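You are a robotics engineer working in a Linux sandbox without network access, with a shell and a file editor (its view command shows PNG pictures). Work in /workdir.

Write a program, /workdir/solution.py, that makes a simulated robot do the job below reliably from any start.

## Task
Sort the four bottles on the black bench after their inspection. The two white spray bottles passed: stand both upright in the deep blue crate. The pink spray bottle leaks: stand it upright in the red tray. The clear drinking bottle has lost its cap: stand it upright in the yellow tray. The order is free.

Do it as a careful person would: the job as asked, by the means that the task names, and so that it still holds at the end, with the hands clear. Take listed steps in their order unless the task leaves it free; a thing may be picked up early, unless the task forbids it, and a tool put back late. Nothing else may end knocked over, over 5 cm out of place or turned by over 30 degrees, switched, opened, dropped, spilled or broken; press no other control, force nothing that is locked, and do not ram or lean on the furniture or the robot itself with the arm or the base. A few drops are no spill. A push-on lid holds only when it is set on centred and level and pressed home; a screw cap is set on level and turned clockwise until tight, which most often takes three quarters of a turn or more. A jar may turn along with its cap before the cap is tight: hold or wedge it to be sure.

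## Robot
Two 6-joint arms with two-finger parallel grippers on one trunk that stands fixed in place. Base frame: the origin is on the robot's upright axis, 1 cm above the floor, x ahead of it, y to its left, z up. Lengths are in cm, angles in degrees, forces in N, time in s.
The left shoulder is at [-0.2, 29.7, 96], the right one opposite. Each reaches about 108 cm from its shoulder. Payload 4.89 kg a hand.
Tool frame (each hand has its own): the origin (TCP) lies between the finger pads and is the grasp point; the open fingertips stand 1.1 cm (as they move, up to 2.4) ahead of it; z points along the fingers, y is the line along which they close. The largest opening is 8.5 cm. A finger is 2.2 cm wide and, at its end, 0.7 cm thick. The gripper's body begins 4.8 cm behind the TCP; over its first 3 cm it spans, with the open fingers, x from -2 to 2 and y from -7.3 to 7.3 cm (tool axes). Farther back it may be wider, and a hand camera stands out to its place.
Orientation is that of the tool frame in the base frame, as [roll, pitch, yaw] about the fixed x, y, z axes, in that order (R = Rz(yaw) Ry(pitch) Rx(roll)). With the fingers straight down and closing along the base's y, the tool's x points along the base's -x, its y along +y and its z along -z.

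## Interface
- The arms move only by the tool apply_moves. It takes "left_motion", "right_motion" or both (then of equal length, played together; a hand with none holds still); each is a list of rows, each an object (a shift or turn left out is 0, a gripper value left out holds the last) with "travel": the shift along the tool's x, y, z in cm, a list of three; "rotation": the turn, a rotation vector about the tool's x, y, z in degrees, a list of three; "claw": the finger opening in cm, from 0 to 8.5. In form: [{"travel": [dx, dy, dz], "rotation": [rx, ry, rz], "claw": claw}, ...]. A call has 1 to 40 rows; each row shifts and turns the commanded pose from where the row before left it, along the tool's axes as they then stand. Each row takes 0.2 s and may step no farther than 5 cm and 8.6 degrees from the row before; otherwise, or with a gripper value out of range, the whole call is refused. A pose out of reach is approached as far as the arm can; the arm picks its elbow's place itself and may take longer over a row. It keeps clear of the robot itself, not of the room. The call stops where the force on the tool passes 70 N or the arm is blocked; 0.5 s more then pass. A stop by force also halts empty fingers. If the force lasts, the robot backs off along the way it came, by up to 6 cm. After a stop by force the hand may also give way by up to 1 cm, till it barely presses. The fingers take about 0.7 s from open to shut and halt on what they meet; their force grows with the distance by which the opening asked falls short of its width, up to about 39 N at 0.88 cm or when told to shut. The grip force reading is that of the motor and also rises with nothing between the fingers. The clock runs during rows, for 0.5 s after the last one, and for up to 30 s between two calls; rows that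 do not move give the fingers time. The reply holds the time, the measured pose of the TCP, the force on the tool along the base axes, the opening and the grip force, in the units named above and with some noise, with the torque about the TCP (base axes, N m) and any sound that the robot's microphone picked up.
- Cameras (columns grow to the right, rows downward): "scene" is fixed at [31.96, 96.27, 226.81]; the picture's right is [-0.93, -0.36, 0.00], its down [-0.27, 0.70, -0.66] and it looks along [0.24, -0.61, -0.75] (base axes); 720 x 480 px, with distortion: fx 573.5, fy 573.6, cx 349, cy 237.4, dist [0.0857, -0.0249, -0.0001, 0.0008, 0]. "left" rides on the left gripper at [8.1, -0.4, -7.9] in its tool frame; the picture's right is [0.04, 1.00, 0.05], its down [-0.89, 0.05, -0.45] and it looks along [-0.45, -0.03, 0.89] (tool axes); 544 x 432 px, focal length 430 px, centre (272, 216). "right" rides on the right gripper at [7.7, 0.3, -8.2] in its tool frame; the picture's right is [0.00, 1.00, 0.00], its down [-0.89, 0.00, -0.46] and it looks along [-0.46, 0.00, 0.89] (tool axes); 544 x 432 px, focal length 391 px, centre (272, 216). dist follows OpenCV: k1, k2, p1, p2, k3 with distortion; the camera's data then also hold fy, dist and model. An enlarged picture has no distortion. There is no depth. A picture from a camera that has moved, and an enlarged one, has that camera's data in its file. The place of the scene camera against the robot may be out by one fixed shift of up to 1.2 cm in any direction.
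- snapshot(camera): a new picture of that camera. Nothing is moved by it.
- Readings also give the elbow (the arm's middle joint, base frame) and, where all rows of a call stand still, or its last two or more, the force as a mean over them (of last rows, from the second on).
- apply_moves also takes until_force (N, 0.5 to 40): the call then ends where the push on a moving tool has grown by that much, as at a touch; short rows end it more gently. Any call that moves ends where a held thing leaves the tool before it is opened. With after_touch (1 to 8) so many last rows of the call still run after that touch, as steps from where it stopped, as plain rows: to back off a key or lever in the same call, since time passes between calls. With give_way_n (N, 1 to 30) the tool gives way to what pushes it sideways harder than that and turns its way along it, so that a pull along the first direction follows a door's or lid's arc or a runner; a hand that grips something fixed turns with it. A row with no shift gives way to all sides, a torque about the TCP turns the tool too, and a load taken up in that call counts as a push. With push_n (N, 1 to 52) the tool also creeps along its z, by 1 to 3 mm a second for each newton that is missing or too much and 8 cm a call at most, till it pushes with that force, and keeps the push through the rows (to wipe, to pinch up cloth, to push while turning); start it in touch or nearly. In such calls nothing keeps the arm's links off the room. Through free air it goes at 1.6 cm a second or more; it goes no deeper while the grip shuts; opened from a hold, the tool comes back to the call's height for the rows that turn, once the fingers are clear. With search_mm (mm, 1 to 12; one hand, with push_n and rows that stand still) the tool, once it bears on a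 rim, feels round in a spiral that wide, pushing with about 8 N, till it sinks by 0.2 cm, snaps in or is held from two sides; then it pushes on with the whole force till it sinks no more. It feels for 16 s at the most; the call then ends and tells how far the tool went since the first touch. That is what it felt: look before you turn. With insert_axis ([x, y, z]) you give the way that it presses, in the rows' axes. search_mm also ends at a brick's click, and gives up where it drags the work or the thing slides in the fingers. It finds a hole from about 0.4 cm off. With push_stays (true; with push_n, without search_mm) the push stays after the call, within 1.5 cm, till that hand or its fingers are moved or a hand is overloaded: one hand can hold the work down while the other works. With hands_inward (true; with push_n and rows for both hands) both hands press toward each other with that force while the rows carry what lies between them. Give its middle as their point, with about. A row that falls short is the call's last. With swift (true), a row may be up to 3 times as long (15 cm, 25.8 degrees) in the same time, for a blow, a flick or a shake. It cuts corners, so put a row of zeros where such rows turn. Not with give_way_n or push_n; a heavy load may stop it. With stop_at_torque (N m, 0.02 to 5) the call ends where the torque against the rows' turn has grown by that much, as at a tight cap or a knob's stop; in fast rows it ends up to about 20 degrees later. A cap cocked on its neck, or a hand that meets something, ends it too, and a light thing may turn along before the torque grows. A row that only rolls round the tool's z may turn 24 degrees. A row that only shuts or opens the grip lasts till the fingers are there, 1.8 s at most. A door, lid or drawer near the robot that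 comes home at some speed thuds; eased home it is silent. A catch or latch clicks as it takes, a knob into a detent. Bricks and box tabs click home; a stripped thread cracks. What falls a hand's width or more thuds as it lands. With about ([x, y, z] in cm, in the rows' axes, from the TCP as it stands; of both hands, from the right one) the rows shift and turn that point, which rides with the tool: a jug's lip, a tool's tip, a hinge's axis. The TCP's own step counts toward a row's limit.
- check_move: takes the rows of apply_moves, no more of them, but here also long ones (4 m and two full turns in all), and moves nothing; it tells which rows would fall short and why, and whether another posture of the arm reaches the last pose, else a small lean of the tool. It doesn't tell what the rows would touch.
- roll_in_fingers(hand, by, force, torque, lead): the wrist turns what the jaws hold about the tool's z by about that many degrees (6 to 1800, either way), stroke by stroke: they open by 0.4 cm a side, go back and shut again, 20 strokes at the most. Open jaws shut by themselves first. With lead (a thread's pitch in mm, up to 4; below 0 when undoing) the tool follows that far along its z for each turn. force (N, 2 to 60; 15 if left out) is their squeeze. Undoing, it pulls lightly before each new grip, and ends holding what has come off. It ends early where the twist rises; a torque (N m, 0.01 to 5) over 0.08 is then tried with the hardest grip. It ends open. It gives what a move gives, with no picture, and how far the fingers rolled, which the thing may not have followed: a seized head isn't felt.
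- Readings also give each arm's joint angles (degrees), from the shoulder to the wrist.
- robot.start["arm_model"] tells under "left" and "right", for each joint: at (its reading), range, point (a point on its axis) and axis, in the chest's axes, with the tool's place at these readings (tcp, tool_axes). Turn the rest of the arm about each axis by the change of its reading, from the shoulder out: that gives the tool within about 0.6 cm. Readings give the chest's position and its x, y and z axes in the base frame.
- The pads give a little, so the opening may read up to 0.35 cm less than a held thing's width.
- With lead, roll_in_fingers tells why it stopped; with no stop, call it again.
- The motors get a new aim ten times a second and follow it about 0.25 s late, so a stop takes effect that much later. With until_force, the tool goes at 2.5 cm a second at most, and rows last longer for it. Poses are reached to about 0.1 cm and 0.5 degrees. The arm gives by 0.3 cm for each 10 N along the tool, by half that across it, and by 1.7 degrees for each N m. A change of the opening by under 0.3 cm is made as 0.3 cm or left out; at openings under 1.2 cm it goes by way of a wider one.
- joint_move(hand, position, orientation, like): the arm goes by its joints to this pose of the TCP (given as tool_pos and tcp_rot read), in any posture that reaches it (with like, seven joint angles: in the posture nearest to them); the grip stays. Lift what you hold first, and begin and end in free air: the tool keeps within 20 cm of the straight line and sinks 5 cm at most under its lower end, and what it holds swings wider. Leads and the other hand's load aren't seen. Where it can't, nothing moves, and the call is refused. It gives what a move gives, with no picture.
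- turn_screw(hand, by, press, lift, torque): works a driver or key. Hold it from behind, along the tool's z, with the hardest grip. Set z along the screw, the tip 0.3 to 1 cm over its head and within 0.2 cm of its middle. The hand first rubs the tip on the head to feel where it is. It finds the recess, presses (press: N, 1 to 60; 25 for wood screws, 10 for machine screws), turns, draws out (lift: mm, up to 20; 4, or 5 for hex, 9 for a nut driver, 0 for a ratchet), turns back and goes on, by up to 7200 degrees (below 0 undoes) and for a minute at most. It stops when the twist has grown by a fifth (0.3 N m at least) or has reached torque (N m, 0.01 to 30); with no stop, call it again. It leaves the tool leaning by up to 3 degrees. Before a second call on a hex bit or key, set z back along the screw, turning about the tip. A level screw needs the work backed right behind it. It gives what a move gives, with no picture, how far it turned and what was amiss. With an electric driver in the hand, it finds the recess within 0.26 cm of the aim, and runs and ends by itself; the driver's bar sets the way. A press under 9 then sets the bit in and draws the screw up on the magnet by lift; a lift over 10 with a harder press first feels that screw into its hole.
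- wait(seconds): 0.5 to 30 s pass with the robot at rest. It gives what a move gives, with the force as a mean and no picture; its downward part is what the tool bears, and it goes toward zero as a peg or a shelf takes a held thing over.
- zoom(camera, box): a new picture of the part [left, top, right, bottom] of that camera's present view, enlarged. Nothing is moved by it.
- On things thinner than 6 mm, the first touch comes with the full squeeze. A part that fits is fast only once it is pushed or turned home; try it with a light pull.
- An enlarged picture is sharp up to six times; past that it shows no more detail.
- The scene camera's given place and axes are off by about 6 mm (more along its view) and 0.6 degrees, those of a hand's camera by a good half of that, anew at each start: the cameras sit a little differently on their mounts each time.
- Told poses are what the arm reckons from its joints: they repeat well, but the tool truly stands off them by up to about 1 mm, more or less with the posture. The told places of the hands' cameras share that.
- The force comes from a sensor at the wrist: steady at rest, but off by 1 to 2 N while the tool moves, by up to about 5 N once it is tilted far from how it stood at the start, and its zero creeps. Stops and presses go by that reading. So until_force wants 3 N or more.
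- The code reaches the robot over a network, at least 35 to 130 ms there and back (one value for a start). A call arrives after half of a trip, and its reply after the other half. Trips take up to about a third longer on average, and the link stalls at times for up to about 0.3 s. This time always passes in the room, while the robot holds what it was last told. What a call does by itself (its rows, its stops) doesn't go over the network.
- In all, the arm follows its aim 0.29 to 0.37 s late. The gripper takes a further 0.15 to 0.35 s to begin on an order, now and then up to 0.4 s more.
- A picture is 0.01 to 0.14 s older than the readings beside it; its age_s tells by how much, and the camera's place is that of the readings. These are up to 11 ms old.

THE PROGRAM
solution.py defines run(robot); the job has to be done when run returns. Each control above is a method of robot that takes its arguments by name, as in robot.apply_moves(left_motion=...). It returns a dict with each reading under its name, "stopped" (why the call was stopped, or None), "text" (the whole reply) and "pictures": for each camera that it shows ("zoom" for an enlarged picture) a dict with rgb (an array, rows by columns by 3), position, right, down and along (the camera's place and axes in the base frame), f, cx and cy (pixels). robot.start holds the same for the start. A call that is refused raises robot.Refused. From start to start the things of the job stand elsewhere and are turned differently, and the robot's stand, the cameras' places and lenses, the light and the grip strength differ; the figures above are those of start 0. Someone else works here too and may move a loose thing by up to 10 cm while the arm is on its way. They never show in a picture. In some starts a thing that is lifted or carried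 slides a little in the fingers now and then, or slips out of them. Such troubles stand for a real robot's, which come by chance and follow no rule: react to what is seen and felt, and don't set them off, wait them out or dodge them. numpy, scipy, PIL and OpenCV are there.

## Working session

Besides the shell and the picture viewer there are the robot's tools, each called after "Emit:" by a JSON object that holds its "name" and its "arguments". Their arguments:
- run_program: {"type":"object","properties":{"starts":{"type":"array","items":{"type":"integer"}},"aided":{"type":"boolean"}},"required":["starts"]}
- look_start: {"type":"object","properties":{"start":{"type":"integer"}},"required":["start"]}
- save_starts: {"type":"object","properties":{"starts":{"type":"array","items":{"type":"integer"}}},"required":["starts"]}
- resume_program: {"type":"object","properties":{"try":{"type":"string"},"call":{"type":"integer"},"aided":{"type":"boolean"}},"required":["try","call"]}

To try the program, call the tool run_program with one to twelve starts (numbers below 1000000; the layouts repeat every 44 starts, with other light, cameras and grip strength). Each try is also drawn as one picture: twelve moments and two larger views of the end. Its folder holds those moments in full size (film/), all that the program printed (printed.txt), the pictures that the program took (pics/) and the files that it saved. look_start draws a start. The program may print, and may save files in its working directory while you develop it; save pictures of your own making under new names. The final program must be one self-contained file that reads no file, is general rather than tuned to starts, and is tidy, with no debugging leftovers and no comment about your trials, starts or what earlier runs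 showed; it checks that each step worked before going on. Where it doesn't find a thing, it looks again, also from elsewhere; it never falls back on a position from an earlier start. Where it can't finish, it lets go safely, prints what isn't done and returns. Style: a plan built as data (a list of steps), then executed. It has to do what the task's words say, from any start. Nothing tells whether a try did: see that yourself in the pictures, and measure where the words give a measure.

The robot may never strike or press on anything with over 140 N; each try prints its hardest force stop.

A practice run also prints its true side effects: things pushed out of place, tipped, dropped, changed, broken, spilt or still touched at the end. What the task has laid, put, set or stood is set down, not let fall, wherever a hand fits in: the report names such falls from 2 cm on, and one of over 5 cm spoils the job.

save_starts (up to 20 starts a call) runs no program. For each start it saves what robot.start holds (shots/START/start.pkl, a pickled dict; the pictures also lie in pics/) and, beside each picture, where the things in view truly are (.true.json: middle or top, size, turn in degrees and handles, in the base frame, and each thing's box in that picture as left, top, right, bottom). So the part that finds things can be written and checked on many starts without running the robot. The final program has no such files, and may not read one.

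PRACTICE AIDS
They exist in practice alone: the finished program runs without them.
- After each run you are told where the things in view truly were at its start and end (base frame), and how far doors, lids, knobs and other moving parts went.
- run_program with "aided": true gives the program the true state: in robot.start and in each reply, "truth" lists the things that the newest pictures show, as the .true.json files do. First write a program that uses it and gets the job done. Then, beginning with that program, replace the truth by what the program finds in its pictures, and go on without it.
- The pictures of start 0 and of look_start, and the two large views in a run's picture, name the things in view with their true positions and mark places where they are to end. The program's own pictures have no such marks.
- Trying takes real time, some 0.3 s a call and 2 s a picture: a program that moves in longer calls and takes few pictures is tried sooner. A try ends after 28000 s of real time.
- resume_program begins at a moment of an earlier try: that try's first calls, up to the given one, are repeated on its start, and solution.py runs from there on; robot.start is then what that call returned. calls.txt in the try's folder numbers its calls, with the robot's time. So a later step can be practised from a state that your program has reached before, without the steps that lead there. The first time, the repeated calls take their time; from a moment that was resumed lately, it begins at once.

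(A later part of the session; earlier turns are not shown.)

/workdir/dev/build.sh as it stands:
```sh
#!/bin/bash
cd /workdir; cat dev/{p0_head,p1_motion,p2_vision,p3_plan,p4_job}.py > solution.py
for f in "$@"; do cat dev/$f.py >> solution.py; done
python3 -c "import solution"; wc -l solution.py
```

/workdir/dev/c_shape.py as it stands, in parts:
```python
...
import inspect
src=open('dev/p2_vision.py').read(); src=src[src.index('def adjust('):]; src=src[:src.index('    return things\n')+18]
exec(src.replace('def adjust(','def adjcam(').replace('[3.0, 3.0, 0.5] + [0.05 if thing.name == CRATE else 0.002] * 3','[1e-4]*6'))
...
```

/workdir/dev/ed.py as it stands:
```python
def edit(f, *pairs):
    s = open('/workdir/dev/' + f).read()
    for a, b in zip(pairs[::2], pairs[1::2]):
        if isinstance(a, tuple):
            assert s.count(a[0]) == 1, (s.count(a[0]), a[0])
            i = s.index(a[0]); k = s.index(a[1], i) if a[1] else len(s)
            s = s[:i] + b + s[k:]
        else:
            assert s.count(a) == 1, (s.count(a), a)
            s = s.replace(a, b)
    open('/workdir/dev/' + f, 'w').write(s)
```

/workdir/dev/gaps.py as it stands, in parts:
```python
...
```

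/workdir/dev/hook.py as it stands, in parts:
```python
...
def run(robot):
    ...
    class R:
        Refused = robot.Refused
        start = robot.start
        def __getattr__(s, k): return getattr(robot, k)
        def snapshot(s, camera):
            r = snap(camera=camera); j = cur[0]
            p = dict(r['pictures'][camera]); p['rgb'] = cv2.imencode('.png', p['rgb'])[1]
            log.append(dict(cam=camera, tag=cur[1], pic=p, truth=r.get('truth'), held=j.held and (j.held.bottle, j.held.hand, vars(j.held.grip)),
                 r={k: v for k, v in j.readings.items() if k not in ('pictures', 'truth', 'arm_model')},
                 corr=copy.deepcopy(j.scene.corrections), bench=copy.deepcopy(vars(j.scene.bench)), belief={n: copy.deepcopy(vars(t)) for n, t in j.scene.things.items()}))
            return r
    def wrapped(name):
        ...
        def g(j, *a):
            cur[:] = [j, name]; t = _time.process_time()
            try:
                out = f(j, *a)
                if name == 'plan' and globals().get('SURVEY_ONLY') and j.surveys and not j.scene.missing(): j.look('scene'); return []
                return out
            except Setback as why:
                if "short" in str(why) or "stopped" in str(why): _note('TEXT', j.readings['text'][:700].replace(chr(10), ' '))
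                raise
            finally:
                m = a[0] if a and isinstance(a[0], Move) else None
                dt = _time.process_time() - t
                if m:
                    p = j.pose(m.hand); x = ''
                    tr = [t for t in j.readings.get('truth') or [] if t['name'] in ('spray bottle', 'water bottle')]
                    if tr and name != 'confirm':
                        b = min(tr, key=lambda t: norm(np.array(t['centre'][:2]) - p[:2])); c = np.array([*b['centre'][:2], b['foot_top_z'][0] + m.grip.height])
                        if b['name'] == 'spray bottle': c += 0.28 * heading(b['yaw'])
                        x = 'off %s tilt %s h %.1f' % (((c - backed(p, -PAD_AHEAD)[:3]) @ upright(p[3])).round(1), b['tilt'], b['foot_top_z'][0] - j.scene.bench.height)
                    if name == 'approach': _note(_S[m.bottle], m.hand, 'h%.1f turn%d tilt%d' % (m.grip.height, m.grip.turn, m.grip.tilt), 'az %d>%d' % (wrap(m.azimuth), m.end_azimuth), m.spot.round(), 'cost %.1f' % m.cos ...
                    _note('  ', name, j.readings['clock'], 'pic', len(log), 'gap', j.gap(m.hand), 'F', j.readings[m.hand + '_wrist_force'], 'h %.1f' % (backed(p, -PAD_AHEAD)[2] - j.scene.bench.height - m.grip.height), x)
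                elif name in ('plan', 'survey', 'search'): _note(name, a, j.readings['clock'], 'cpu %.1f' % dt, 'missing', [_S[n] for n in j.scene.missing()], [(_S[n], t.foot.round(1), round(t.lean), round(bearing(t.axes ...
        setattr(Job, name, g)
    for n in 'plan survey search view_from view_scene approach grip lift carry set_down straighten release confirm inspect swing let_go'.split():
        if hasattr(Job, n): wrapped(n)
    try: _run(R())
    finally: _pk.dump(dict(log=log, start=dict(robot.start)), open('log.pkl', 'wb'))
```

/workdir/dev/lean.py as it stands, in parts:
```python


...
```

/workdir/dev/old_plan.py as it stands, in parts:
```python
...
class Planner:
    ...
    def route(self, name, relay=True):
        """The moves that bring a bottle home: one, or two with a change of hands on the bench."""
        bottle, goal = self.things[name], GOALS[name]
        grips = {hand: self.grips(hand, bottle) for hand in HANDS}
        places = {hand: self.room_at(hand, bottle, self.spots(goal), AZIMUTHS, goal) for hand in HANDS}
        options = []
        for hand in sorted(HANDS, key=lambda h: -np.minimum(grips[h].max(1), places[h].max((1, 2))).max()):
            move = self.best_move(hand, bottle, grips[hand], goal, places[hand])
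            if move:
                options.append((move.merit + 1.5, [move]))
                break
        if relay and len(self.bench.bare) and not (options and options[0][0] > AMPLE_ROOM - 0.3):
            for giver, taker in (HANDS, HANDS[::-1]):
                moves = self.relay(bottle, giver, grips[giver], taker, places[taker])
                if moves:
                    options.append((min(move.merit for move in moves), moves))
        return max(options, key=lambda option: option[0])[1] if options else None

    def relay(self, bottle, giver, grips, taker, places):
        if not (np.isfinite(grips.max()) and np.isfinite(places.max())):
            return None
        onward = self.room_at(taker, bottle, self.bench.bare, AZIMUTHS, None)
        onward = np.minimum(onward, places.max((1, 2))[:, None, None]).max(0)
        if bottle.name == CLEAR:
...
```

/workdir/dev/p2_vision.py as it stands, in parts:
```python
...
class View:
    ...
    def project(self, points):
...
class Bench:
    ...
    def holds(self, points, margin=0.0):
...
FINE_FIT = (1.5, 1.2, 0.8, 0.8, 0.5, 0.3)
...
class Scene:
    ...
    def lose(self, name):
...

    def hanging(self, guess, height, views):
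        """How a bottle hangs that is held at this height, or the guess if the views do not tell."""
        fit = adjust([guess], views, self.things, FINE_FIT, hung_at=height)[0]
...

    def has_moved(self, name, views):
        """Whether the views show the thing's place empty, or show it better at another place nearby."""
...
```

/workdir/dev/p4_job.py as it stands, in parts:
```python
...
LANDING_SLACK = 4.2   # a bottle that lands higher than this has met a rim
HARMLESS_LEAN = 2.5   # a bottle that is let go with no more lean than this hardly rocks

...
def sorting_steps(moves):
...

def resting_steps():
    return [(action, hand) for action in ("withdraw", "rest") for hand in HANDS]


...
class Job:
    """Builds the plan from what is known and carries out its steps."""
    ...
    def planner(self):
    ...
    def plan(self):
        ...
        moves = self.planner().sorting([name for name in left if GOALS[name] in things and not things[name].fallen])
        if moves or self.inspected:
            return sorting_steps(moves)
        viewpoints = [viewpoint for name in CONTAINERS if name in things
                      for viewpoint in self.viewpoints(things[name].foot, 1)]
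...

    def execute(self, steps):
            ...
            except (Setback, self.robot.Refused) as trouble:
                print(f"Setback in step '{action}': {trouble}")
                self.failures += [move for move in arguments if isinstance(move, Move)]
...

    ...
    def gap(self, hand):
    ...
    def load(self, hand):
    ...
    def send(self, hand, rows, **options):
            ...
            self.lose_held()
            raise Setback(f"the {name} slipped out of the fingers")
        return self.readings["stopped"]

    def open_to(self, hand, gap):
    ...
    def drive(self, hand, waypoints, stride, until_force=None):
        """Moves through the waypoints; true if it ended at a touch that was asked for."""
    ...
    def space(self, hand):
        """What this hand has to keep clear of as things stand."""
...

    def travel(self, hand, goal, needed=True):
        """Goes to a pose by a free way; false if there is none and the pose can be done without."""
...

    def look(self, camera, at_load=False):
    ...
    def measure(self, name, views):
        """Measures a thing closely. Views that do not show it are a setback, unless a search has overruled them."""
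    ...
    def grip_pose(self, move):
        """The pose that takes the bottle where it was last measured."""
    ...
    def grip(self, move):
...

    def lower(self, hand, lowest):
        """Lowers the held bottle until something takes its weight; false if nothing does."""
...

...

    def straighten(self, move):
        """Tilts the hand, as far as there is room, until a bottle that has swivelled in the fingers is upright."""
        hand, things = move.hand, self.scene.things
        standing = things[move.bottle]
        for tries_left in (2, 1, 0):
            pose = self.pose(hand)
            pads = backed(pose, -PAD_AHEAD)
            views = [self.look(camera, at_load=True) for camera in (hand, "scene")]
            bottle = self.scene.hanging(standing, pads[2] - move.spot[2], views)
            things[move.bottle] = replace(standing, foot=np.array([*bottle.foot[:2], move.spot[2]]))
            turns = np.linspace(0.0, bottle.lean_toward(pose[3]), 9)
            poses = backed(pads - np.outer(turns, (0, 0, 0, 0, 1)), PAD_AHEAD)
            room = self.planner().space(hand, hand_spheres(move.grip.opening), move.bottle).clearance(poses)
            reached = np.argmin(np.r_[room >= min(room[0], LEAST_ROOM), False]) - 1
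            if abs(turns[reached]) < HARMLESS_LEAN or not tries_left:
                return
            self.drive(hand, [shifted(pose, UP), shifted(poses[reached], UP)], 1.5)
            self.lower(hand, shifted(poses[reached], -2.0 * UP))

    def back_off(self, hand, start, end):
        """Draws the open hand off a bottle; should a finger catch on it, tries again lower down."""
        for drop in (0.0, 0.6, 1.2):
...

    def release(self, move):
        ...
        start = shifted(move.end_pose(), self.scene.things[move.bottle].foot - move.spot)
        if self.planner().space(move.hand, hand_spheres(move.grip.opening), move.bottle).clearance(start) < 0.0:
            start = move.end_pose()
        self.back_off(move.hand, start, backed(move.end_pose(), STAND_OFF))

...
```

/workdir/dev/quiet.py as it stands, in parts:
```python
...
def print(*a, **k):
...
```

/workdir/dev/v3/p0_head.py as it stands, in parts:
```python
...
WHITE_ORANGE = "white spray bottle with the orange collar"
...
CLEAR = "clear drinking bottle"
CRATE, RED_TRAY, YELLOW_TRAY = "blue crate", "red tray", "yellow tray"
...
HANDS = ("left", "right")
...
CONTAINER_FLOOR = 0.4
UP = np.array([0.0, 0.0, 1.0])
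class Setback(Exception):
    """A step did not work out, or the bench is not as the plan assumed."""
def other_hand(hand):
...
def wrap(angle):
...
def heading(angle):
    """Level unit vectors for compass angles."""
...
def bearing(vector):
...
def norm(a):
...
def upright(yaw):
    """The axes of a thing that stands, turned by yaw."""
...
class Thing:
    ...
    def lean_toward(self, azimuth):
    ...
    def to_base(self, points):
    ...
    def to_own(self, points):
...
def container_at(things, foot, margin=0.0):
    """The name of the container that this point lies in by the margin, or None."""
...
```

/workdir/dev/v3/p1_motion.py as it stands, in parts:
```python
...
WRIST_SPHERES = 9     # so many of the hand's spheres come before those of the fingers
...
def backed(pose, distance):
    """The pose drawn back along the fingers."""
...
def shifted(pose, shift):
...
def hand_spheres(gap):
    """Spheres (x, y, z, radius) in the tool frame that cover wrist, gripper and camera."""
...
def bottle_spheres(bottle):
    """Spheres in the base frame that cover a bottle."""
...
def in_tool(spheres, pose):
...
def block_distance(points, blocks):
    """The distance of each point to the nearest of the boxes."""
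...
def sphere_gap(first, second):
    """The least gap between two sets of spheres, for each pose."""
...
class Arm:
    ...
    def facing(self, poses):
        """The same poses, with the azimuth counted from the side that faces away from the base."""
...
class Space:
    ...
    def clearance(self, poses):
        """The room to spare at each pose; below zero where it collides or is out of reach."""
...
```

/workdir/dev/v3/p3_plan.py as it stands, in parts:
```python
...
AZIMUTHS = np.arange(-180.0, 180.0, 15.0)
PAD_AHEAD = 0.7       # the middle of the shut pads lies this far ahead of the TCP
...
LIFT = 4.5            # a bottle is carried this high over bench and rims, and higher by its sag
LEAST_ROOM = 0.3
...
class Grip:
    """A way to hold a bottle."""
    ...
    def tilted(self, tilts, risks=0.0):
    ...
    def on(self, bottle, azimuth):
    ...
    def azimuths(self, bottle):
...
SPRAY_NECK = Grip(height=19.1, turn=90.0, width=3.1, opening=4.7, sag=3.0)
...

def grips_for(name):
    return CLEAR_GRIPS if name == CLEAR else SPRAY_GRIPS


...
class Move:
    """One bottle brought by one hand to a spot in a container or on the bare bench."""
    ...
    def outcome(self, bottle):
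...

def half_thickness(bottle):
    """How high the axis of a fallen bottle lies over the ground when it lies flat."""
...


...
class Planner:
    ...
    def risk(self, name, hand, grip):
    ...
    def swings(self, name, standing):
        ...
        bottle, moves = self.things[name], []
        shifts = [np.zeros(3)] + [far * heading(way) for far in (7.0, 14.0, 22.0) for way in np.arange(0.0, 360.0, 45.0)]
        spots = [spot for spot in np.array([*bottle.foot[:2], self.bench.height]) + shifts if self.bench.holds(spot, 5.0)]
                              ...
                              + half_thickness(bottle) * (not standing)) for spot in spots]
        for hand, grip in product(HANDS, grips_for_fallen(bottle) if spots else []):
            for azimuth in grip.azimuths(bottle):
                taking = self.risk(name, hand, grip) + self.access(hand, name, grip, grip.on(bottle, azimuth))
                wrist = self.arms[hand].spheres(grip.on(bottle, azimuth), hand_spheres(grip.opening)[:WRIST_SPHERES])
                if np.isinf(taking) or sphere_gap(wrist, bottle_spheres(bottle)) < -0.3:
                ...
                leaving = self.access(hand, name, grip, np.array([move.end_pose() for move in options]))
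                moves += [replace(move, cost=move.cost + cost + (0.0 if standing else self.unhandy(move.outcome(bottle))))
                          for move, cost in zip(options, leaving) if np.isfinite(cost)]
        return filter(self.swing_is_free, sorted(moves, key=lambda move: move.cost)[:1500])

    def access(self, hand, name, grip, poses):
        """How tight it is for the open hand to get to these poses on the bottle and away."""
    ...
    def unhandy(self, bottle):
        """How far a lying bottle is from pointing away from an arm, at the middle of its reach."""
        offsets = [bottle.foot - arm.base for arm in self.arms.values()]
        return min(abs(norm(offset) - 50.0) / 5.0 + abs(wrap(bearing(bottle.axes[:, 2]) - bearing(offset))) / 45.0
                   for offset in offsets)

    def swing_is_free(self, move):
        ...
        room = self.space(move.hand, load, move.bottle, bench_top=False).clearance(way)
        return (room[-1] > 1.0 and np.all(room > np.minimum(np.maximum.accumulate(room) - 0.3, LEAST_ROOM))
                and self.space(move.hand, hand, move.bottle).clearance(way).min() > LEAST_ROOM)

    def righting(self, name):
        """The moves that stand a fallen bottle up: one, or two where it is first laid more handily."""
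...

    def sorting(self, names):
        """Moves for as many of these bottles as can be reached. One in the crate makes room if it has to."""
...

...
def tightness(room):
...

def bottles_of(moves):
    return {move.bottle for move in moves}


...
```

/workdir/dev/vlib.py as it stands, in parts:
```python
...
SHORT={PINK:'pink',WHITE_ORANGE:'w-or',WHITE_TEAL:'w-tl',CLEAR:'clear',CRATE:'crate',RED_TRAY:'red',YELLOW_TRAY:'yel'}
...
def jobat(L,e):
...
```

View /workdir/dev/v.png

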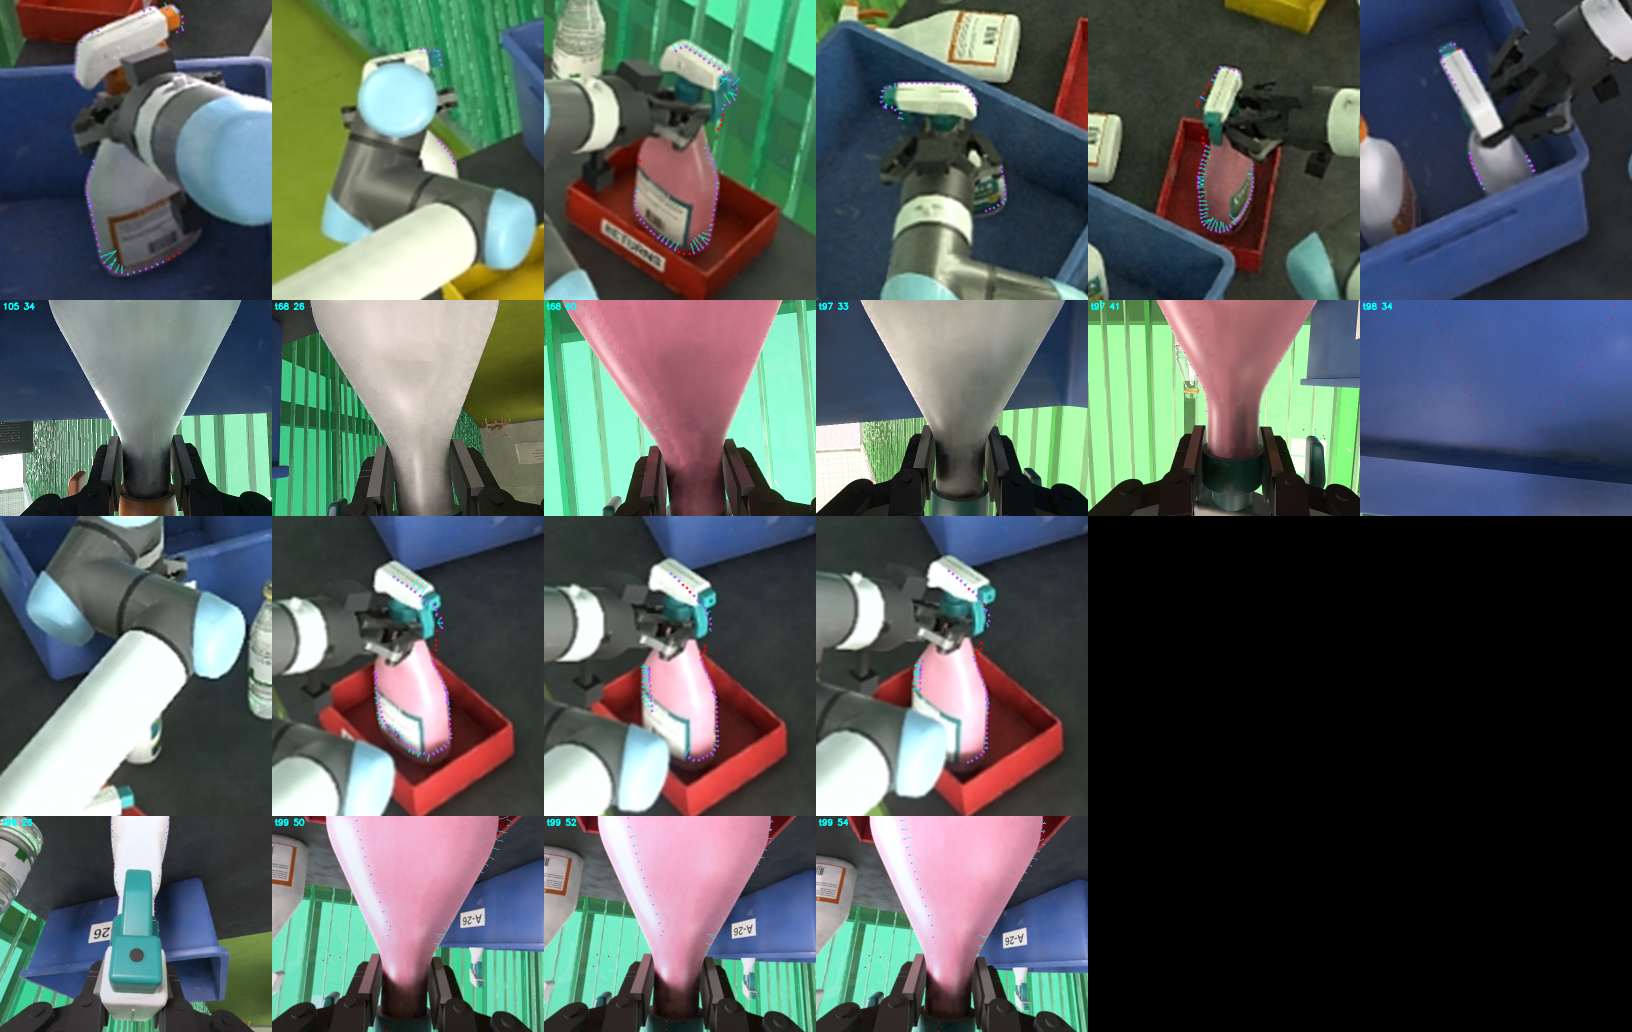

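```bash
cd /workdir; python3 - <<'EOF'
exec(open('/workdir/dev/ed.py').read())
edit('p2_vision.py',('''    def hanging(self''','''    def has_moved('''),'')
edit('p4_job.py',('''    def straighten(self''','''    def back_off('''),'''    def straighten(self, move):
        """A bottle that slides in the fingers swings its foot toward the wrist: tilts the hand to undo that."""
        hand, things = move.hand, self.scene.things
        standing = things[move.bottle]
        for tries_left in (2, 1, 0):
            pose = self.pose(hand)
            pads = backed(pose, -PAD_AHEAD)
            height = pads[2] - move.spot[2]
            views = [self.look(camera, at_load=True) for camera in (hand, "scene")]
            lean = max(adjust([standing], views, things, FINE_FIT, hung_at=height)[0].lean_toward(pose[3]), 0.0)
            things[move.bottle] = replace(standing, foot=move.spot - height * np.radians(lean) * heading(pose[3]))
            turns = np.linspace(0.0, lean, 9)
            poses = backed(pads - np.outer(turns, (0, 0, 0, 0, 1)), PAD_AHEAD)
            room = self.room_around(move, poses)
            reached = np.argmin(np.r_[room >= min(room[0], LEAST_ROOM), False]) - 1
            if lean < HARMLESS_LEAN or turns[reached] < 1.5 or not tries_left:
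                return
            self.drive(hand, [shifted(pose, UP), shifted(poses[reached], UP)], 1.5)
            self.lower(hand, shifted(poses[reached], -2.0 * UP))

''','''        if self.planner().space(move.hand, hand_spheres(move.grip.opening), move.bottle).clearance(start) < 0.0:
''','''        if self.room_around(move, start) < 0.0:
''','''    def travel(self, hand, goal''','''    def room_around(self, move, poses):
        """The room that the open hand has at these poses, leaving its own bottle aside."""
        return self.planner().space(move.hand, hand_spheres(move.grip.opening), move.bottle).clearance(poses)

    def travel(self, hand, goal''')
s=open('dev/lean.py').read().split('_hang =')[0]
open('dev/lean.py','w').write(s+'''_adj = adjust
def adjust(*a, **k):
    r = _adj(*a, **k)
    if k.get('hung_at'): print('  fit %.1f h' % r[0].lean, 0, file=open('lean.txt', 'a'))
    return r
''')
EOF
cat > dev/deep.py <<'EOF'


def _grip(j, move):
    hand, pose = move.hand, j.grip_pose(move)
    for d in (0.0, 1.0, 1.7, 2.4):
        t = j.drive(hand, [backed(pose, -d)], 1.5, until_force=7.0)
        j.send(hand, [{"claw": 0.0}, {}])
        tr = min([t for t in j.readings['truth'] if t['name'] == 'spray bottle'], key=lambda t: norm(np.array(t['centre'][:2]) - pose[:2]))
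        print(d, t, j.gap(hand), tr['centre'], tr['tilt'])
        v = j.look('scene'); c = v.project(pose[:3])
        z = j.robot.zoom(camera='scene', box=[int(c[0]) - 45, int(c[1]) - 35, int(c[0]) + 45, int(c[1]) + 35])['pictures']['zoom']['rgb']
        h = j.robot.snapshot(camera=hand)['pictures'][hand]['rgb']
        cv2.imwrite('deep%.1f.png' % d, np.vstack([cv2.resize(z, (400, 310)), cv2.resize(h, (400, 318))])[:, :, ::-1])
        j.open_to(hand, move.grip.opening)
    raise SystemExit
Job.grip = _grip
_r0 = run
def run(robot):
    try: _r0(robot)
    except SystemExit: pass
EOF
dev/build.sh deep
```

```text
1758 solution.py
```

Emit:
{"name": "run_program", "arguments": {"starts": [91], "aided": true}}

```text
start 91: the program ran to its end; ended at 124 s after 74 calls; force stops 0; side effects: the hand isn't clear of spray cleaner; picture: runs/026_start91/film.png
truly, at the start (base frame, cm): spray bottle middle [74.8, -8.5, 111.6], turned 9.0 degrees; parts tray middle [63.8, 12.6, 100.8], turned 154.0 degrees; spray bottle middle [44.0, -11.1, 111.6], turned -78.0 degrees; grey tote middle [88.4, 34.2, 106.6], turned 169.0 degrees; spray bottle middle [47.1, -22.7, 111.6], turned -41.0 degrees; water bottle middle [92.2, -2.4, 108.7], turned 144.0 degrees; parts tray middle [81.5, -42.0, 100.8], turned 69.0 degrees; third spray bottle trigger middle [44.3, -20.3, 120.6], turned to -0.0 degrees (shut 0.0, open 20.0); second spray bottle trigger middle [43.2, -7.5, 120.6], turned to -0.0 degrees (shut 0.0, open 20.0); spray bottle trigger middle [71.2, -9.1, 120.6], turned to -0.0 degrees (shut 0.0, open 20.0)
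truly, at the end (base frame, cm): spray bottle middle [74.8, -8.5, 111.6], turned 9.0 degrees; parts tray middle [63.8, 12.6, 100.8], turned 154.0 degrees; spray bottle middle [44.0, -10.8, 111.6], turned -87.0 degrees; grey tote middle [88.4, 34.2, 106.6], turned 169.0 degrees; spray bottle middle [47.1, -22.7, 111.6], turned -41.0 degrees; water bottle middle [92.2, -2.4, 108.7], turned 144.0 degrees; parts tray middle [81.5, -42.0, 100.8], turned 69.0 degrees; second spray bottle trigger middle [43.8, -7.1, 120.6], turned to -0.0 degrees (shut 0.0, open 20.0); third spray bottle trigger middle [44.3, -20.3, 120.6], turned to -0.0 degrees (shut 0.0, open 20.0); spray bottle trigger middle [71.2, -9.1, 120.6], turned to -0.0 degrees (shut 0.0, open 20.0); tool holder middle [48.7, -42.4, 105.7], turned -117.0 degrees; tool holder middle [49.5, -53.5, 105.9], turned -116.0 degrees
truly, parts that move: third spray bottle trigger turns from 0 (shut) to 20 (open) degrees: -0 at the start, -0 to -0 on the way, -0 at the end; second spray bottle trigger turns from 0 (shut) to 20 (open) degrees: -0 at the start, -0 to -0 on the way, -0 at the end; spray bottle trigger turns from 0 (shut) to 20 (open) degrees: -0 at the start, -0 to -0 on the way, -0 at the end
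0.0 False 3.08 [44.0, -11.1, 111.6] 0
1.0 False 3.04 [44.0, -11.1, 111.6] 0
1.7 False 3.04 [44.0, -11.1, 111.6] 1
2.4 False 3.04 [44.2, -11.0, 111.6] 1
```

```bash
cd /workdir; dev/build.sh; python3 -c "
import cv2,glob,numpy as np
cv2.imwrite('dev/v.png',np.hstack([cv2.imread(f) for f in sorted(glob.glob('runs/026_start91/deep*.png'))]))"
```

```text
1738 solution.py
```

View /workdir/dev/v.png

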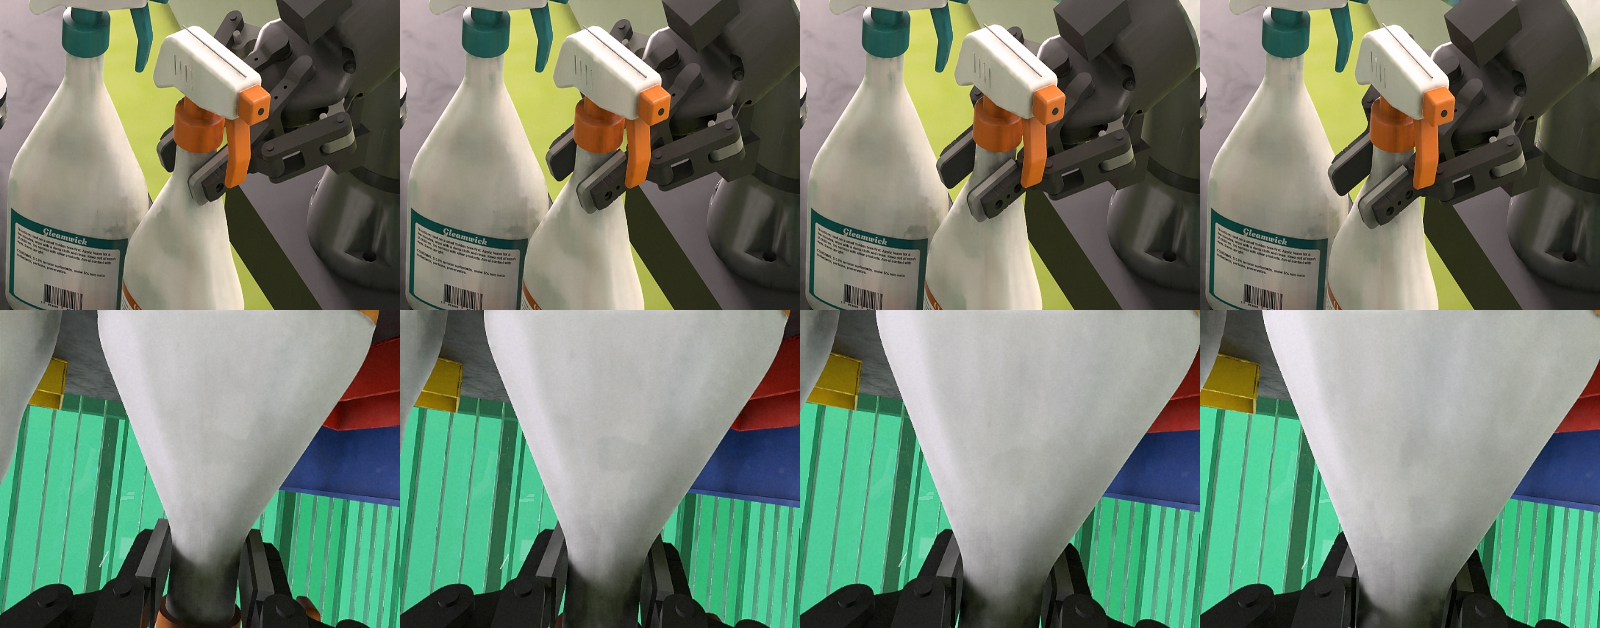

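```bash
cd /workdir; for d in runs/01[1-7]* runs/019* runs/02*; do if grep -q -E "slipped|Not done" $d/printed.txt; then echo "${d#runs/} $(grep -E 'slipped|Not done|All four' $d/printed.txt | sed -E "s/Setback in step //; s/ slipped out of the fingers//; s/the white spray bottle with the//; s/ does not stand.*//; s/All four.*/OK/; s/ (drinking|spray) bottle//; s/ collar//; s/the //" | tr '\n' ';') $(python3 dev/gaps.py $d 2>/dev/null| grep -oE '[a-z]+[0-9]+/[-0-9]+[^|]*OUT' | awk '{printf "%s ",$1}') $(grep '^search' $d/detail.txt | grep -oE "\('[a-z-]+', array[^)]*\), [0-9]+, [-0-9]+\)" | grep -v ', 0, ' | sed -E 's/array//; s/ +/ /g' | uniq | tail -2| tr '\n' ' ')"; fi; done; ls -d runs/01[1-7]* runs/019* runs/02* | wc -l
```

```text
011_start13 carry: clear; planning anew;OK; c19/45  
011_start21 carry: clear; planning anew;OK; c19/55  
011_start25 lift: clear; planning anew;Not done:  teal; c19/36  
011_start9 carry: clear; planning anew;Not done: clear; c19/36  
012_start1 'carry':  orange;'carry':  orange;'swing':  orange;'carry': clear;Not done: clear; or19/46 or19/46 or19/42 c19/45  ('w-or', ([ 64.3, 5. , 101.5]), 91, 81) ('w-or', ([ 56. , -3.1, 101.5]), 91, 49) 
012_start10 'carry': clear;OK; c19/55  ('pink', ([ 72.9, -41.6, 101. ]), 91, -68) 
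012_start5 'lift': clear;OK; c19/28  
013_start2 Not done: clear;  ('clear', ([ 67.1, -25.2, 101.5]), 89, 31) 
019_start55 'lift':  teal;OK; tl25/42  
020_start22 'carry':  orange;Not done:  orange;Not done: clear; or19/46  ('w-or', ([ 85. , 10.7, 101.2]), 91, 0) 
020_start65 'carry':  orange;OK; or19/38  ('w-or', ([ 63.8, -31. , 100.5]), 91, -52) 
020_start68 'carry':  teal;Not done:  teal; tl25/42  ('w-tl', ([ 75.8, 18.2, 101.7]), 91, -43) 
022_start89 'lift': clear;OK; c19/20  
022_start94 'lift': clear;OK; c19/45  
023_start100 'carry':  orange;OK; or19/23  ('w-or', ([ 73.8, -27.3, 101. ]), 91, -20) 
023_start99 'lift':  orange;'carry': clear;OK; or19/16 c19/45  
024_start105 'lift': clear;OK; c19/55  
025_start105 'lift': clear;OK; c19/55  
025_start65 'carry':  orange;'swing':  orange;OK; or19/37 or19/10  ('w-or', ([ 66.6, -38.7, 101.4]), 88, -20) ('w-or', ([ 61.3, -42.1, 100.5]), 91, 23) 
025_start89 'carry': clear;OK; c19/20  
025_start97 'carry':  orange;Not done:  orange; or19/37  ('w-or', ([ 81. , 5.2, 100.9]), 91, 19) 
84
```

```bash
cd /workdir; cat dev/t_right.py dev/topple.py; python3 -c "
import pickle;L=pickle.load(open('runs/025_start97/log.pkl','rb'));print(L['start']['arm_model']['left']['range'])"; nproc
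```

```text
exec(open('/workdir/dev/vlib.py').read())
from collections import Counter
rng=np.random.default_rng(0); C=Counter(); T=[]
for d in sys.argv[2:]:
    L=pickle.load(open(d+'/log.pkl','rb')); e=L['log'][-1]
    for k in range(int(sys.argv[1])):
        j=jobat(L,e); S=j.scene; name=(CLEAR,WHITE_TEAL)[k%2]; S.things.pop(name,None)
        bl=blocks_without(S.things,None)+S.bench.clutter
        while 1:
            roll=0 if name==CLEAR else rng.choice([90,90,270,270,0,180])
            ax=Rotation.from_euler('zyz',(roll,90,rng.uniform(0,360)),degrees=True).as_matrix()
            t=Thing(name,np.zeros(3),ax); f=S.bench.facing
            mid=heading(f)*(S.bench.front+rng.uniform(8,55))+heading(f+90)*rng.uniform(-55,35)
            t.foot=mid-ax[:,2]*10+UP*(S.bench.height+half_thickness(t)); sp=bottle_spheres(t)
            if (block_distance(sp[:,:3],bl)-sp[:,3]).min()>-0.3: break
        S.things[name]=t; t0=time.time(); m=j.planner().righting(name); T.append(time.time()-t0)
        r=min(norm((mid-a.base)[:2]) for a in j.arms.values())
        C[SHORT[name],container_at(S.things,t.foot) or ('far' if r>80 else 'near'),len(m)]+=1
        if not m: a=min(j.arms.values(),key=lambda a:norm(mid-a.base)); print(SHORT[name],roll,'r',round(r),'head',round(wrap(bearing(ax[:,2])-bearing(mid-a.base))),container_at(S.things,t.foot) or '',end=' | ')
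print(); print(sorted(C.items())); print(np.mean(T),max(T))


# ---- practice-only: lay bottles over on purpose to exercise the recovery
_done = set(); _carry = Job.carry
def _topple(j, move):
    kind = move.bottle == CLEAR
    if kind in _done: return _carry(j, move)
    rng = np.random.default_rng(int(abs(move.spot[0]) * 1000)); P = j.planner(); h = move.hand; arm = j.arms[h]
    crate = GOALS[move.bottle] == CRATE and rng.uniform() < 0.4
    spots = P.spots_in(CRATE) if crate else j.scene.bench.bare
    for _ in range(1500):
        spot = spots[rng.integers(len(spots))]; az = rng.choice(AZIMUTHS); lean = rng.choice([-36., 45.])
        if not crate and (abs(spot @ heading(j.scene.bench.facing + 90) + 10) > 40 or container_at(j.scene.things, spot, -6)): continue
        pts = spot + UP * 3 + np.arange(0, 22. if kind or crate else 28.)[:, None] * heading(az) * np.sign(lean)
        if block_distance(pts, blocks_without(j.scene.things, move.bottle) + j.scene.bench.clutter).min() < 5.5 or not j.scene.bench.holds(pts, 3).all(): continue
        if not np.isfinite(P.strain_at(h, move.bottle, move.grip, spot[None], np.array([az]))[0, 0]): continue
        p = arm.facing(move.grip.pose(spot + UP * (2.6 if move.grip.turn or kind else 4), az, lean)); hov = P.hover(h, move.grip, spot, az)
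        way = np.vstack([line(hov, p), backed(p, 12)])
        if P.space(h, hand_spheres(8.5), move.bottle).clearance(way).min() < 1 or P.space(h, move.grip.laden(move.bottle), move.bottle, bench_top=False).clearance(way[:-1]).min() < 0 or not j.space(h).path(j.pose(h), hov): continue
        break
    else: return _carry(j, move)
    _done.add(kind)
    j.travel(h, hov); j.drive(h, [p], 1.5)
    j.lose_held(); j.open_to(h, 8.5); j.drive(h, [backed(p, 12)], 2.0)
    raise Setback('TEST topple')
Job.carry = _topple
[[-170.0, 170.0], [-95.0, 112.0], [0.0, 0.0], [2.0, 164.0], [-66.0, 273.0], [-170.0, 170.0], [-175.0, 175.0]]
2
```

```bash
cd /workdir; cat > dev/x5.py <<'EOF'
exec(open('/workdir/dev/vlib.py').read())
for d in ['runs/020_start22','runs/020_start68','runs/025_start97']:
    L=pickle.load(open(d+'/log.pkl','rb')); e=L['log'][-1]; j=jobat(L,e); P=j.planner()
    for n,t in j.scene.things.items():
        if t.fallen:
            c=j.scene.things[CRATE]
            print(d,SHORT[n],t.foot,round(bearing(t.axes[:,2])),'in crate frame',c.to_own(t.foot)[:2],c.to_own(t.to_base([0,0,27]))[:2])
            for h in HANDS:
                for tl in (-65,-55,-40,-25,-10,10,20,30,42,55):
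                    for g in (replace(SPRAY_NECK,tilt=tl),replace(SPRAY_NECK,tilt=180.-tl)):
                        for az in g.azimuths(t):
                            a=P.access(h,n,g,g.on(t,az))
                            if np.isfinite(a): print('  ',h,g.tilt,round(wrap(g.on(t,az)[4])),round(float(a),1),end=';')
            print()
EOF
python3 dev/x5.py; time python3 dev/t_right.py 6 runs/022_start9[0-7]
```

```text
runs/020_start22 w-or [ 85.15  10.64 101.08] 0 in crate frame [-5.88 32.7 ] [-32.8   30.99]

runs/020_start68 w-tl [ 75.82  18.17 101.69] -43 in crate frame [-5.46  7.66] [ 14.8  -10.19]

runs/025_start97 w-or [ 81.02   5.25 100.94] 19 in crate frame [-6.58 30.04] [-31.43  19.5 ]

w-tl 180 r 55 head 170  | w-tl 180 r 86 head -13  | w-tl 0 r 61 head 14  | w-tl 270 r 92 head 12  | w-tl 180 r 85 head -19  | w-tl 270 r 89 head 169  | w-tl 180 r 62 head -56  | clear 0 r 96 head 165  | w-tl 0 r 99 head 53  | w-tl 0 r 74 head 32  | clear 0 r 73 head -19  | w-tl 270 r 82 head -84  | w-tl 90 r 94 head -29  | clear 0 r 54 head -144 blue crate | w-tl 180 r 55 head -123  | clear 0 r 86 head 68  | clear 0 r 96 head -127  | clear 0 r 84 head -39  | w-tl 270 r 87 head -53  | 
[(('clear', 'blue crate', 0), 1), (('clear', 'far', 0), 4), (('clear', 'far', 2), 6), (('clear', 'near', 0), 1), (('clear', 'near', 1), 8), (('clear', 'near', 2), 4), (('w-tl', 'far', 0), 8), (('w-tl', 'far', 2), 3), (('w-tl', 'near', 0), 5), (('w-tl', 'near', 1), 8)]
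1.4646760771671932 9.125788927078247
real	1m11.163s
user	1m10.615s
sys	0m0.500s
```

```bash
cd /workdir; python3 - <<'EOF'
exec(open('/workdir/dev/ed.py').read())
edit('p3_plan.py',
'''

def grips_for(name):''','''
# The fingertips, set on top of a bottle that lies out of the grips' reach, drag it along.
FINGERTIPS = Grip(height=2.0, turn=0.0, width=3.0, opening=3.0, sag=0.0)
DRAG_GRIPS = FINGERTIPS.tilted((35, 45, 55, 70, 85), (0.6, 0.3, 0.1, 0.0, 0.0))
SHIFTS = np.array([far * heading(way) for far in (7.0, 14.0, 22.0) for way in np.arange(0.0, 360.0, 45.0)])


def grips_for(name):''',
'''def half_thickness(bottle):''','''def top_of(bottle):
    """The point on top of a lying bottle over the middle of its body."""
    return bottle.to_base(7.0 * UP) + half_thickness(bottle) * UP


def half_thickness(bottle):''',
('''        shifts = [np.zeros(3)] +''','''        for hand, grip in product(HANDS, grips_for_fallen'''),
'''        spots = np.array([*bottle.foot[:2], self.bench.height]) + np.vstack([np.zeros(3), SHIFTS])
        spots = [spot + UP * (CONTAINER_FLOOR * bool(container_at(self.things, spot))
                              + half_thickness(bottle) * (not standing))
                 for spot in spots[self.bench.holds(spots, 5.0)]]
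''',
('''                moves += [replace(move, cost=move.cost + cost +''','''        return filter(self.swing_is_free'''),
'''                moves += [replace(move, cost=move.cost + cost + self.unhandy(move.outcome(bottle)))
                          for move, cost in zip(options, leaving) if np.isfinite(cost)]
''',
'''        offsets = [bottle.foot - arm.base for arm in self.arms.values()]
''','''        if not bottle.fallen:
            return 0.0
        offsets = [bottle.foot - arm.base for arm in self.arms.values()]
''',
'''    def sorting(self, names):''','''    def drags(self, name):
        """For each place that a lying bottle can be dragged to, the easiest move that does so."""
        bottle = self.things[name]
        spheres, parts = bottle_spheres(bottle), np.linspace(0.0, 1.0, 12)[:, None, None]
        obstacles = self.space(HANDS[0], spheres, name, bench_top=False).blocks
        azimuths = FINGERTIPS.azimuths(bottle) if name == CLEAR else AZIMUTHS
        for shift in np.vstack([SHIFTS @ upright(turn) for turn in (0.0, 15.0, 30.0)]):
            room = (block_distance(spheres[:, :3] + parts * shift, obstacles) - spheres[:, 3]).min(1)
            if not (never_nearer(room) and self.bench.holds(spheres[:, :3] + shift, 4.0).all()):
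                continue
            way = top_of(bottle) + np.vstack([parts * shift, parts[[0, -1]] * shift + LIFT * UP])
            options = []
            for hand, grip in product(HANDS, DRAG_GRIPS):
                room = self.space(hand, hand_spheres(grip.opening), name).clearance(grip.pose(way, azimuths)).min(0)
                costs = tightness(room) + self.risk(name, hand, grip)
                options += [Move(name, hand, grip, azimuth, bottle.foot + shift, azimuth, cost)
                            for azimuth, cost in zip(azimuths, costs)
                            if np.isfinite(cost) and wrist_clears(bottle, grip.pose(top_of(bottle), azimuth))]
            yield from sorted(options, key=lambda move: move.cost)[:1]

    def dragging(self, name):
        """The move that drags a lying bottle to where it can be stood up, or at least toward there, or None."""
        def dragged(move):
            return replace(self.things[name], foot=move.spot)

        moves = sorted(self.drags(name), key=lambda move: self.unhandy(dragged(move)) + move.cost / 3)
        for move in moves[:6]:
            if replace(self, things={**self.things, name: dragged(move)}).righting(name):
                return move
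        return next((move for move in moves if self.unhandy(dragged(move)) < self.unhandy(self.things[name]) - 1), None)

    def sorting(self, names):''',
('''                wrist = self.arms[hand].spheres(grip.on''','''                    continue
                lean'''),'''                if np.isinf(taking) or not wrist_clears(bottle, grip.on(bottle, azimuth)):
''',
'''np.all(room > np.minimum(np.maximum.accumulate(room) - 0.3, LEAST_ROOM))''','never_nearer(room)',
'''def bottles_of(moves):''','''def never_nearer(room):
    """Whether a bottle that has this room along its way gets no nearer to what it touches."""
    return np.all(room > np.minimum(np.maximum.accumulate(room) - 0.3, LEAST_ROOM))


def wrist_clears(bottle, pose):
    return sphere_gap(hand_spheres(0.0)[:WRIST_SPHERES], in_tool(bottle_spheres(bottle), pose)) > -0.3


def bottles_of(moves):''')
edit('p4_job.py',
'''def resting_steps():''','''def dragging_steps(move):
    return [("rest", other_hand(move.hand)), ("touch", move), ("drag", move)]


def resting_steps():''',
'''        if moves or self.inspected:
            return sorting_steps(moves)
''','''        if moves:
            return sorting_steps(moves)
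        for name in (name for name in left if things[name].lean > 80.0):
            move = self.planner().dragging(name)
            if move:
                return dragging_steps(move)
        if self.inspected:
            return []
''',
'''    def lower(self, hand, lowest):''','''    def touch(self, move):
        """Sets the fingertips on top of a lying bottle."""
        def above():
            pose = move.grip.pose(top_of(self.scene.things[move.bottle]) + LIFT * UP, move.azimuth)
            return self.arms[move.hand].facing(pose)

        self.open_to(move.hand, move.grip.opening)
        self.travel(move.hand, above())
        self.measure(move.bottle, [self.look(move.hand), self.look("scene")])
        start = above()
        if not self.drive(move.hand, [start, shifted(start, -(LIFT + 2.0) * UP)], 1.0, until_force=4.0):
            self.scene.lose(move.bottle)
            raise Setback(f"the fingers did not meet the {move.bottle}")

    def drag(self, move):
        """Presses on the bottle and draws it along. How far it came along is then looked for."""
        bottle = self.scene.things[move.bottle]
        start = shifted(self.pose(move.hand), -DRAG_DEPTH * UP)
        end = shifted(start, (move.spot - bottle.foot) * (1, 1, 0))
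        bottle.foot, self.inspected = (bottle.foot + move.spot) / 2, False
        self.scene.lose(move.bottle)
        self.failures.append(move)
        self.drive(move.hand, [start, end, shifted(end, LIFT * UP)], 1.0)

    def lower(self, hand, lowest):''',
'''HARMLESS_LEAN =''','''DRAG_DEPTH = 0.55     # with the arm's give, so much past the touch presses with some 25 N
HARMLESS_LEAN =''')
edit('hook.py','swing let_go','swing touch drag let_go',"        start = robot.start\n","        start = {**_pk.load(open('/workdir/runs/025_start97/log.pkl', 'rb'))['start'], **robot.start} if 'arm_model' not in robot.start else robot.start\n",
"if name == 'approach':","if name in ('approach', 'touch'):")
edit('t_right.py',"m=j.planner().righting(name);","m=j.planner().righting(name); dr=not m and j.planner().dragging(name); m=m or ([0]*(3 if replace(j.planner(),things={**S.things,name:replace(t,foot=dr.spot)}).righting(name) else 4) if dr else []);")
EOF
cat >> dev/x5.py <<'EOF'
            t0=time.time(); m=P.dragging(n); print(m,time.time()-t0, m and len(replace(P,things={**P.things,n:replace(t,foot=m.spot)}).righting(n)))
EOF
python3 dev/x5.py; time python3 dev/t_right.py 6 runs/022_start9[0-7]
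```

```text
runs/020_start22 w-or [ 85.15  10.64 101.08] 0 in crate frame [-5.88 32.7 ] [-32.8   30.99]

Move(bottle='white spray bottle with the orange collar', hand='left', grip=Grip(height=2.0, turn=0.0, width=3.0, opening=3.0, sag=0.0, tilt=70.0, risk=0.0), azimuth=np.float64(-15.0), spot=array([ 63.9 ,  16.33, 101.08]), end_azimuth=np.float64(-15.0), cost=np.float64(2.681550797334948), end_lean=0.0) 4.064761638641357 2
runs/020_start68 w-tl [ 75.82  18.17 101.69] -43 in crate frame [-5.46  7.66] [ 14.8  -10.19]

Move(bottle='white spray bottle with the teal collar', hand='left', grip=Grip(height=2.0, turn=0.0, width=3.0, opening=3.0, sag=0.0, tilt=85.0, risk=0.0), azimuth=np.float64(60.0), spot=array([ 68.82,  18.17, 101.69]), end_azimuth=np.float64(60.0), cost=np.float64(2.6966139825449336), end_lean=0.0) 3.5146090984344482 0
runs/025_start97 w-or [ 81.02   5.25 100.94] 19 in crate frame [-6.58 30.04] [-31.43  19.5 ]

None 0.008893251419067383 None
w-tl 180 r 62 head -56  | clear 0 r 96 head 165  | clear 0 r 96 head -127  | clear 0 r 84 head -39  | 
[(('clear', 'blue crate', 4), 1), (('clear', 'far', 0), 3), (('clear', 'far', 2), 6), (('clear', 'far', 3), 1), (('clear', 'near', 1), 8), (('clear', 'near', 2), 4), (('clear', 'near', 4), 1), (('w-tl', 'far', 2), 3), (('w-tl', 'far', 3), 5), (('w-tl', 'far', 4), 3), (('w-tl', 'near', 0), 1), (('w-tl', 'near', 1), 8), (('w-tl', 'near', 3), 3), (('w-tl', 'near', 4), 1)]
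3.0984563728173575 34.62172341346741
real	2m29.363s
user	2m28.750s
sys	0m0.460s
```

```bash
cd /workdir; cat > dev/x6.py <<'EOF'
exec(open('/workdir/dev/vlib.py').read())
L=pickle.load(open('runs/025_start97/log.pkl','rb')); e=L['log'][-1]; j=jobat(L,e); P=j.planner(); n=WHITE_ORANGE; t=P.things[n]
sp=bottle_spheres(t); ob=P.space('left',sp,n,bench_top=False).blocks
for b in ob:
    d=(block_distance(sp[:,:3],[b])-sp[:,3]).min()
    if d<8: print(np.round(b,1),d)
print(P.bench.facing,P.bench.front)
EOF
python3 dev/x6.py
```

```text
[127.5   2.2 150.    1.    0.   20.  300.  150.    0. ] -1.0756607055664062
[ 96.9  34.3 107.   -1.    0.1   1.   16.1   9.1   0. ] 4.751902770996094
[ 75.5  20.6 107.   -1.    0.1  21.4   1.    9.1   0. ] 4.745591926574707
[ 71.4   7.3 100.7  -0.2   1.   10.    0.2   2.7   0. ] 7.182214546203613
1.0 39.0
```

```bash
cd /workdir; python3 - <<'EOF'
exec(open('/workdir/dev/ed.py').read())
edit('p3_plan.py','self.bench.holds(spheres[:, :3] + shift, 4.0).all()','self.bench.holds(top_of(bottle) + shift, 9.0)',
'''    """Whether a bottle that has this room along its way gets no nearer to what it touches."""
    return np.all(''','''    """Whether a bottle that has this room along its way gets no nearer to what it touches, and ends free."""
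    return room[-1] > 1.0 and np.all(''',
'''        return (room[-1] > 1.0 and never_nearer(room)
                and self.space(move.hand, hand, move.bottle).clearance(way).min() > LEAST_ROOM)''',
'''        return never_nearer(room) and self.space(move.hand, hand, move.bottle).clearance(way).min() > LEAST_ROOM''')
EOF
python3 dev/x5.py | tail -1; dev/build.sh hook; tail -2 runs/025_start97/calls.txt runs/020_start22/calls.txt runs/020_start68/calls.txt
```

```text
Move(bottle='white spray bottle with the orange collar', hand='right', grip=Grip(height=2.0, turn=0.0, width=3.0, opening=3.0, sag=0.0, tilt=55.0, risk=0.1), azimuth=np.float64(45.0), spot=array([ 75.32, -16.  , 100.94]), end_azimuth=np.float64(45.0), cost=np.float64(5.306549898660743), end_lean=0.0) 0.7583730220794678 2
1875 solution.pytail: option used in invalid context -- 2
```

Emit:
{"name": "resume_program", "arguments": {"try": "025_start97", "call": 139}}

```text
start 97: the program ran to its end; ended at 662 s after 170 calls; force stops 0; side effects: none; picture: runs/027_start97/film.png
truly, at the start (base frame, cm): spray bottle middle [47.0, -26.7, 111.7], turned 137.0 degrees; parts tray middle [64.5, 5.6, 101.0], turned 104.0 degrees; spray bottle middle [80.3, 8.3, 111.7], turned 125.0 degrees; grey tote middle [76.9, 35.7, 107.4], turned -4.0 degrees; spray bottle middle [53.3, -19.4, 111.7], turned -161.0 degrees; water bottle middle [97.1, -2.3, 108.9], turned -113.0 degrees; parts tray middle [72.3, -40.3, 101.0], turned 90.0 degrees; spray bottle trigger middle [49.7, -29.2, 120.7], turned to -0.0 degrees (shut 0.0, open 20.0); third spray bottle trigger middle [56.7, -18.2, 120.7], turned to -0.0 degrees (shut 0.0, open 20.0)
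truly, at the end (base frame, cm): spray bottle middle [62.3, 5.9, 112.1], turned -86.0 degrees; parts tray middle [64.5, 5.6, 101.0], turned 104.0 degrees; spray bottle middle [89.0, 35.4, 112.1], turned 56.0 degrees; grey tote middle [76.9, 36.2, 107.4], turned -3.0 degrees; spray bottle middle [76.3, 28.2, 112.1], turned -154.0 degrees; water bottle middle [72.0, -40.3, 109.3], turned -117.0 degrees; parts tray middle [72.3, -40.3, 101.0], turned 90.0 degrees
truly, parts that move: spray bottle trigger turns from 0 (shut) to 20 (open) degrees: -0 at the start, -0 to -0 on the way, -0 at the end; third spray bottle trigger turns from 0 (shut) to 20 (open) degrees: -0 at the start, -0 to -0 on the way, -0 at the end; second spray bottle trigger turns from 0 (shut) to 20 (open) degrees: -0 at the start, -0 to -0 on the way, -0 at the end
Setback in step 'carry': the white spray bottle with the orange collar slipped out of the fingers
All four bottles stand where they belong.
```

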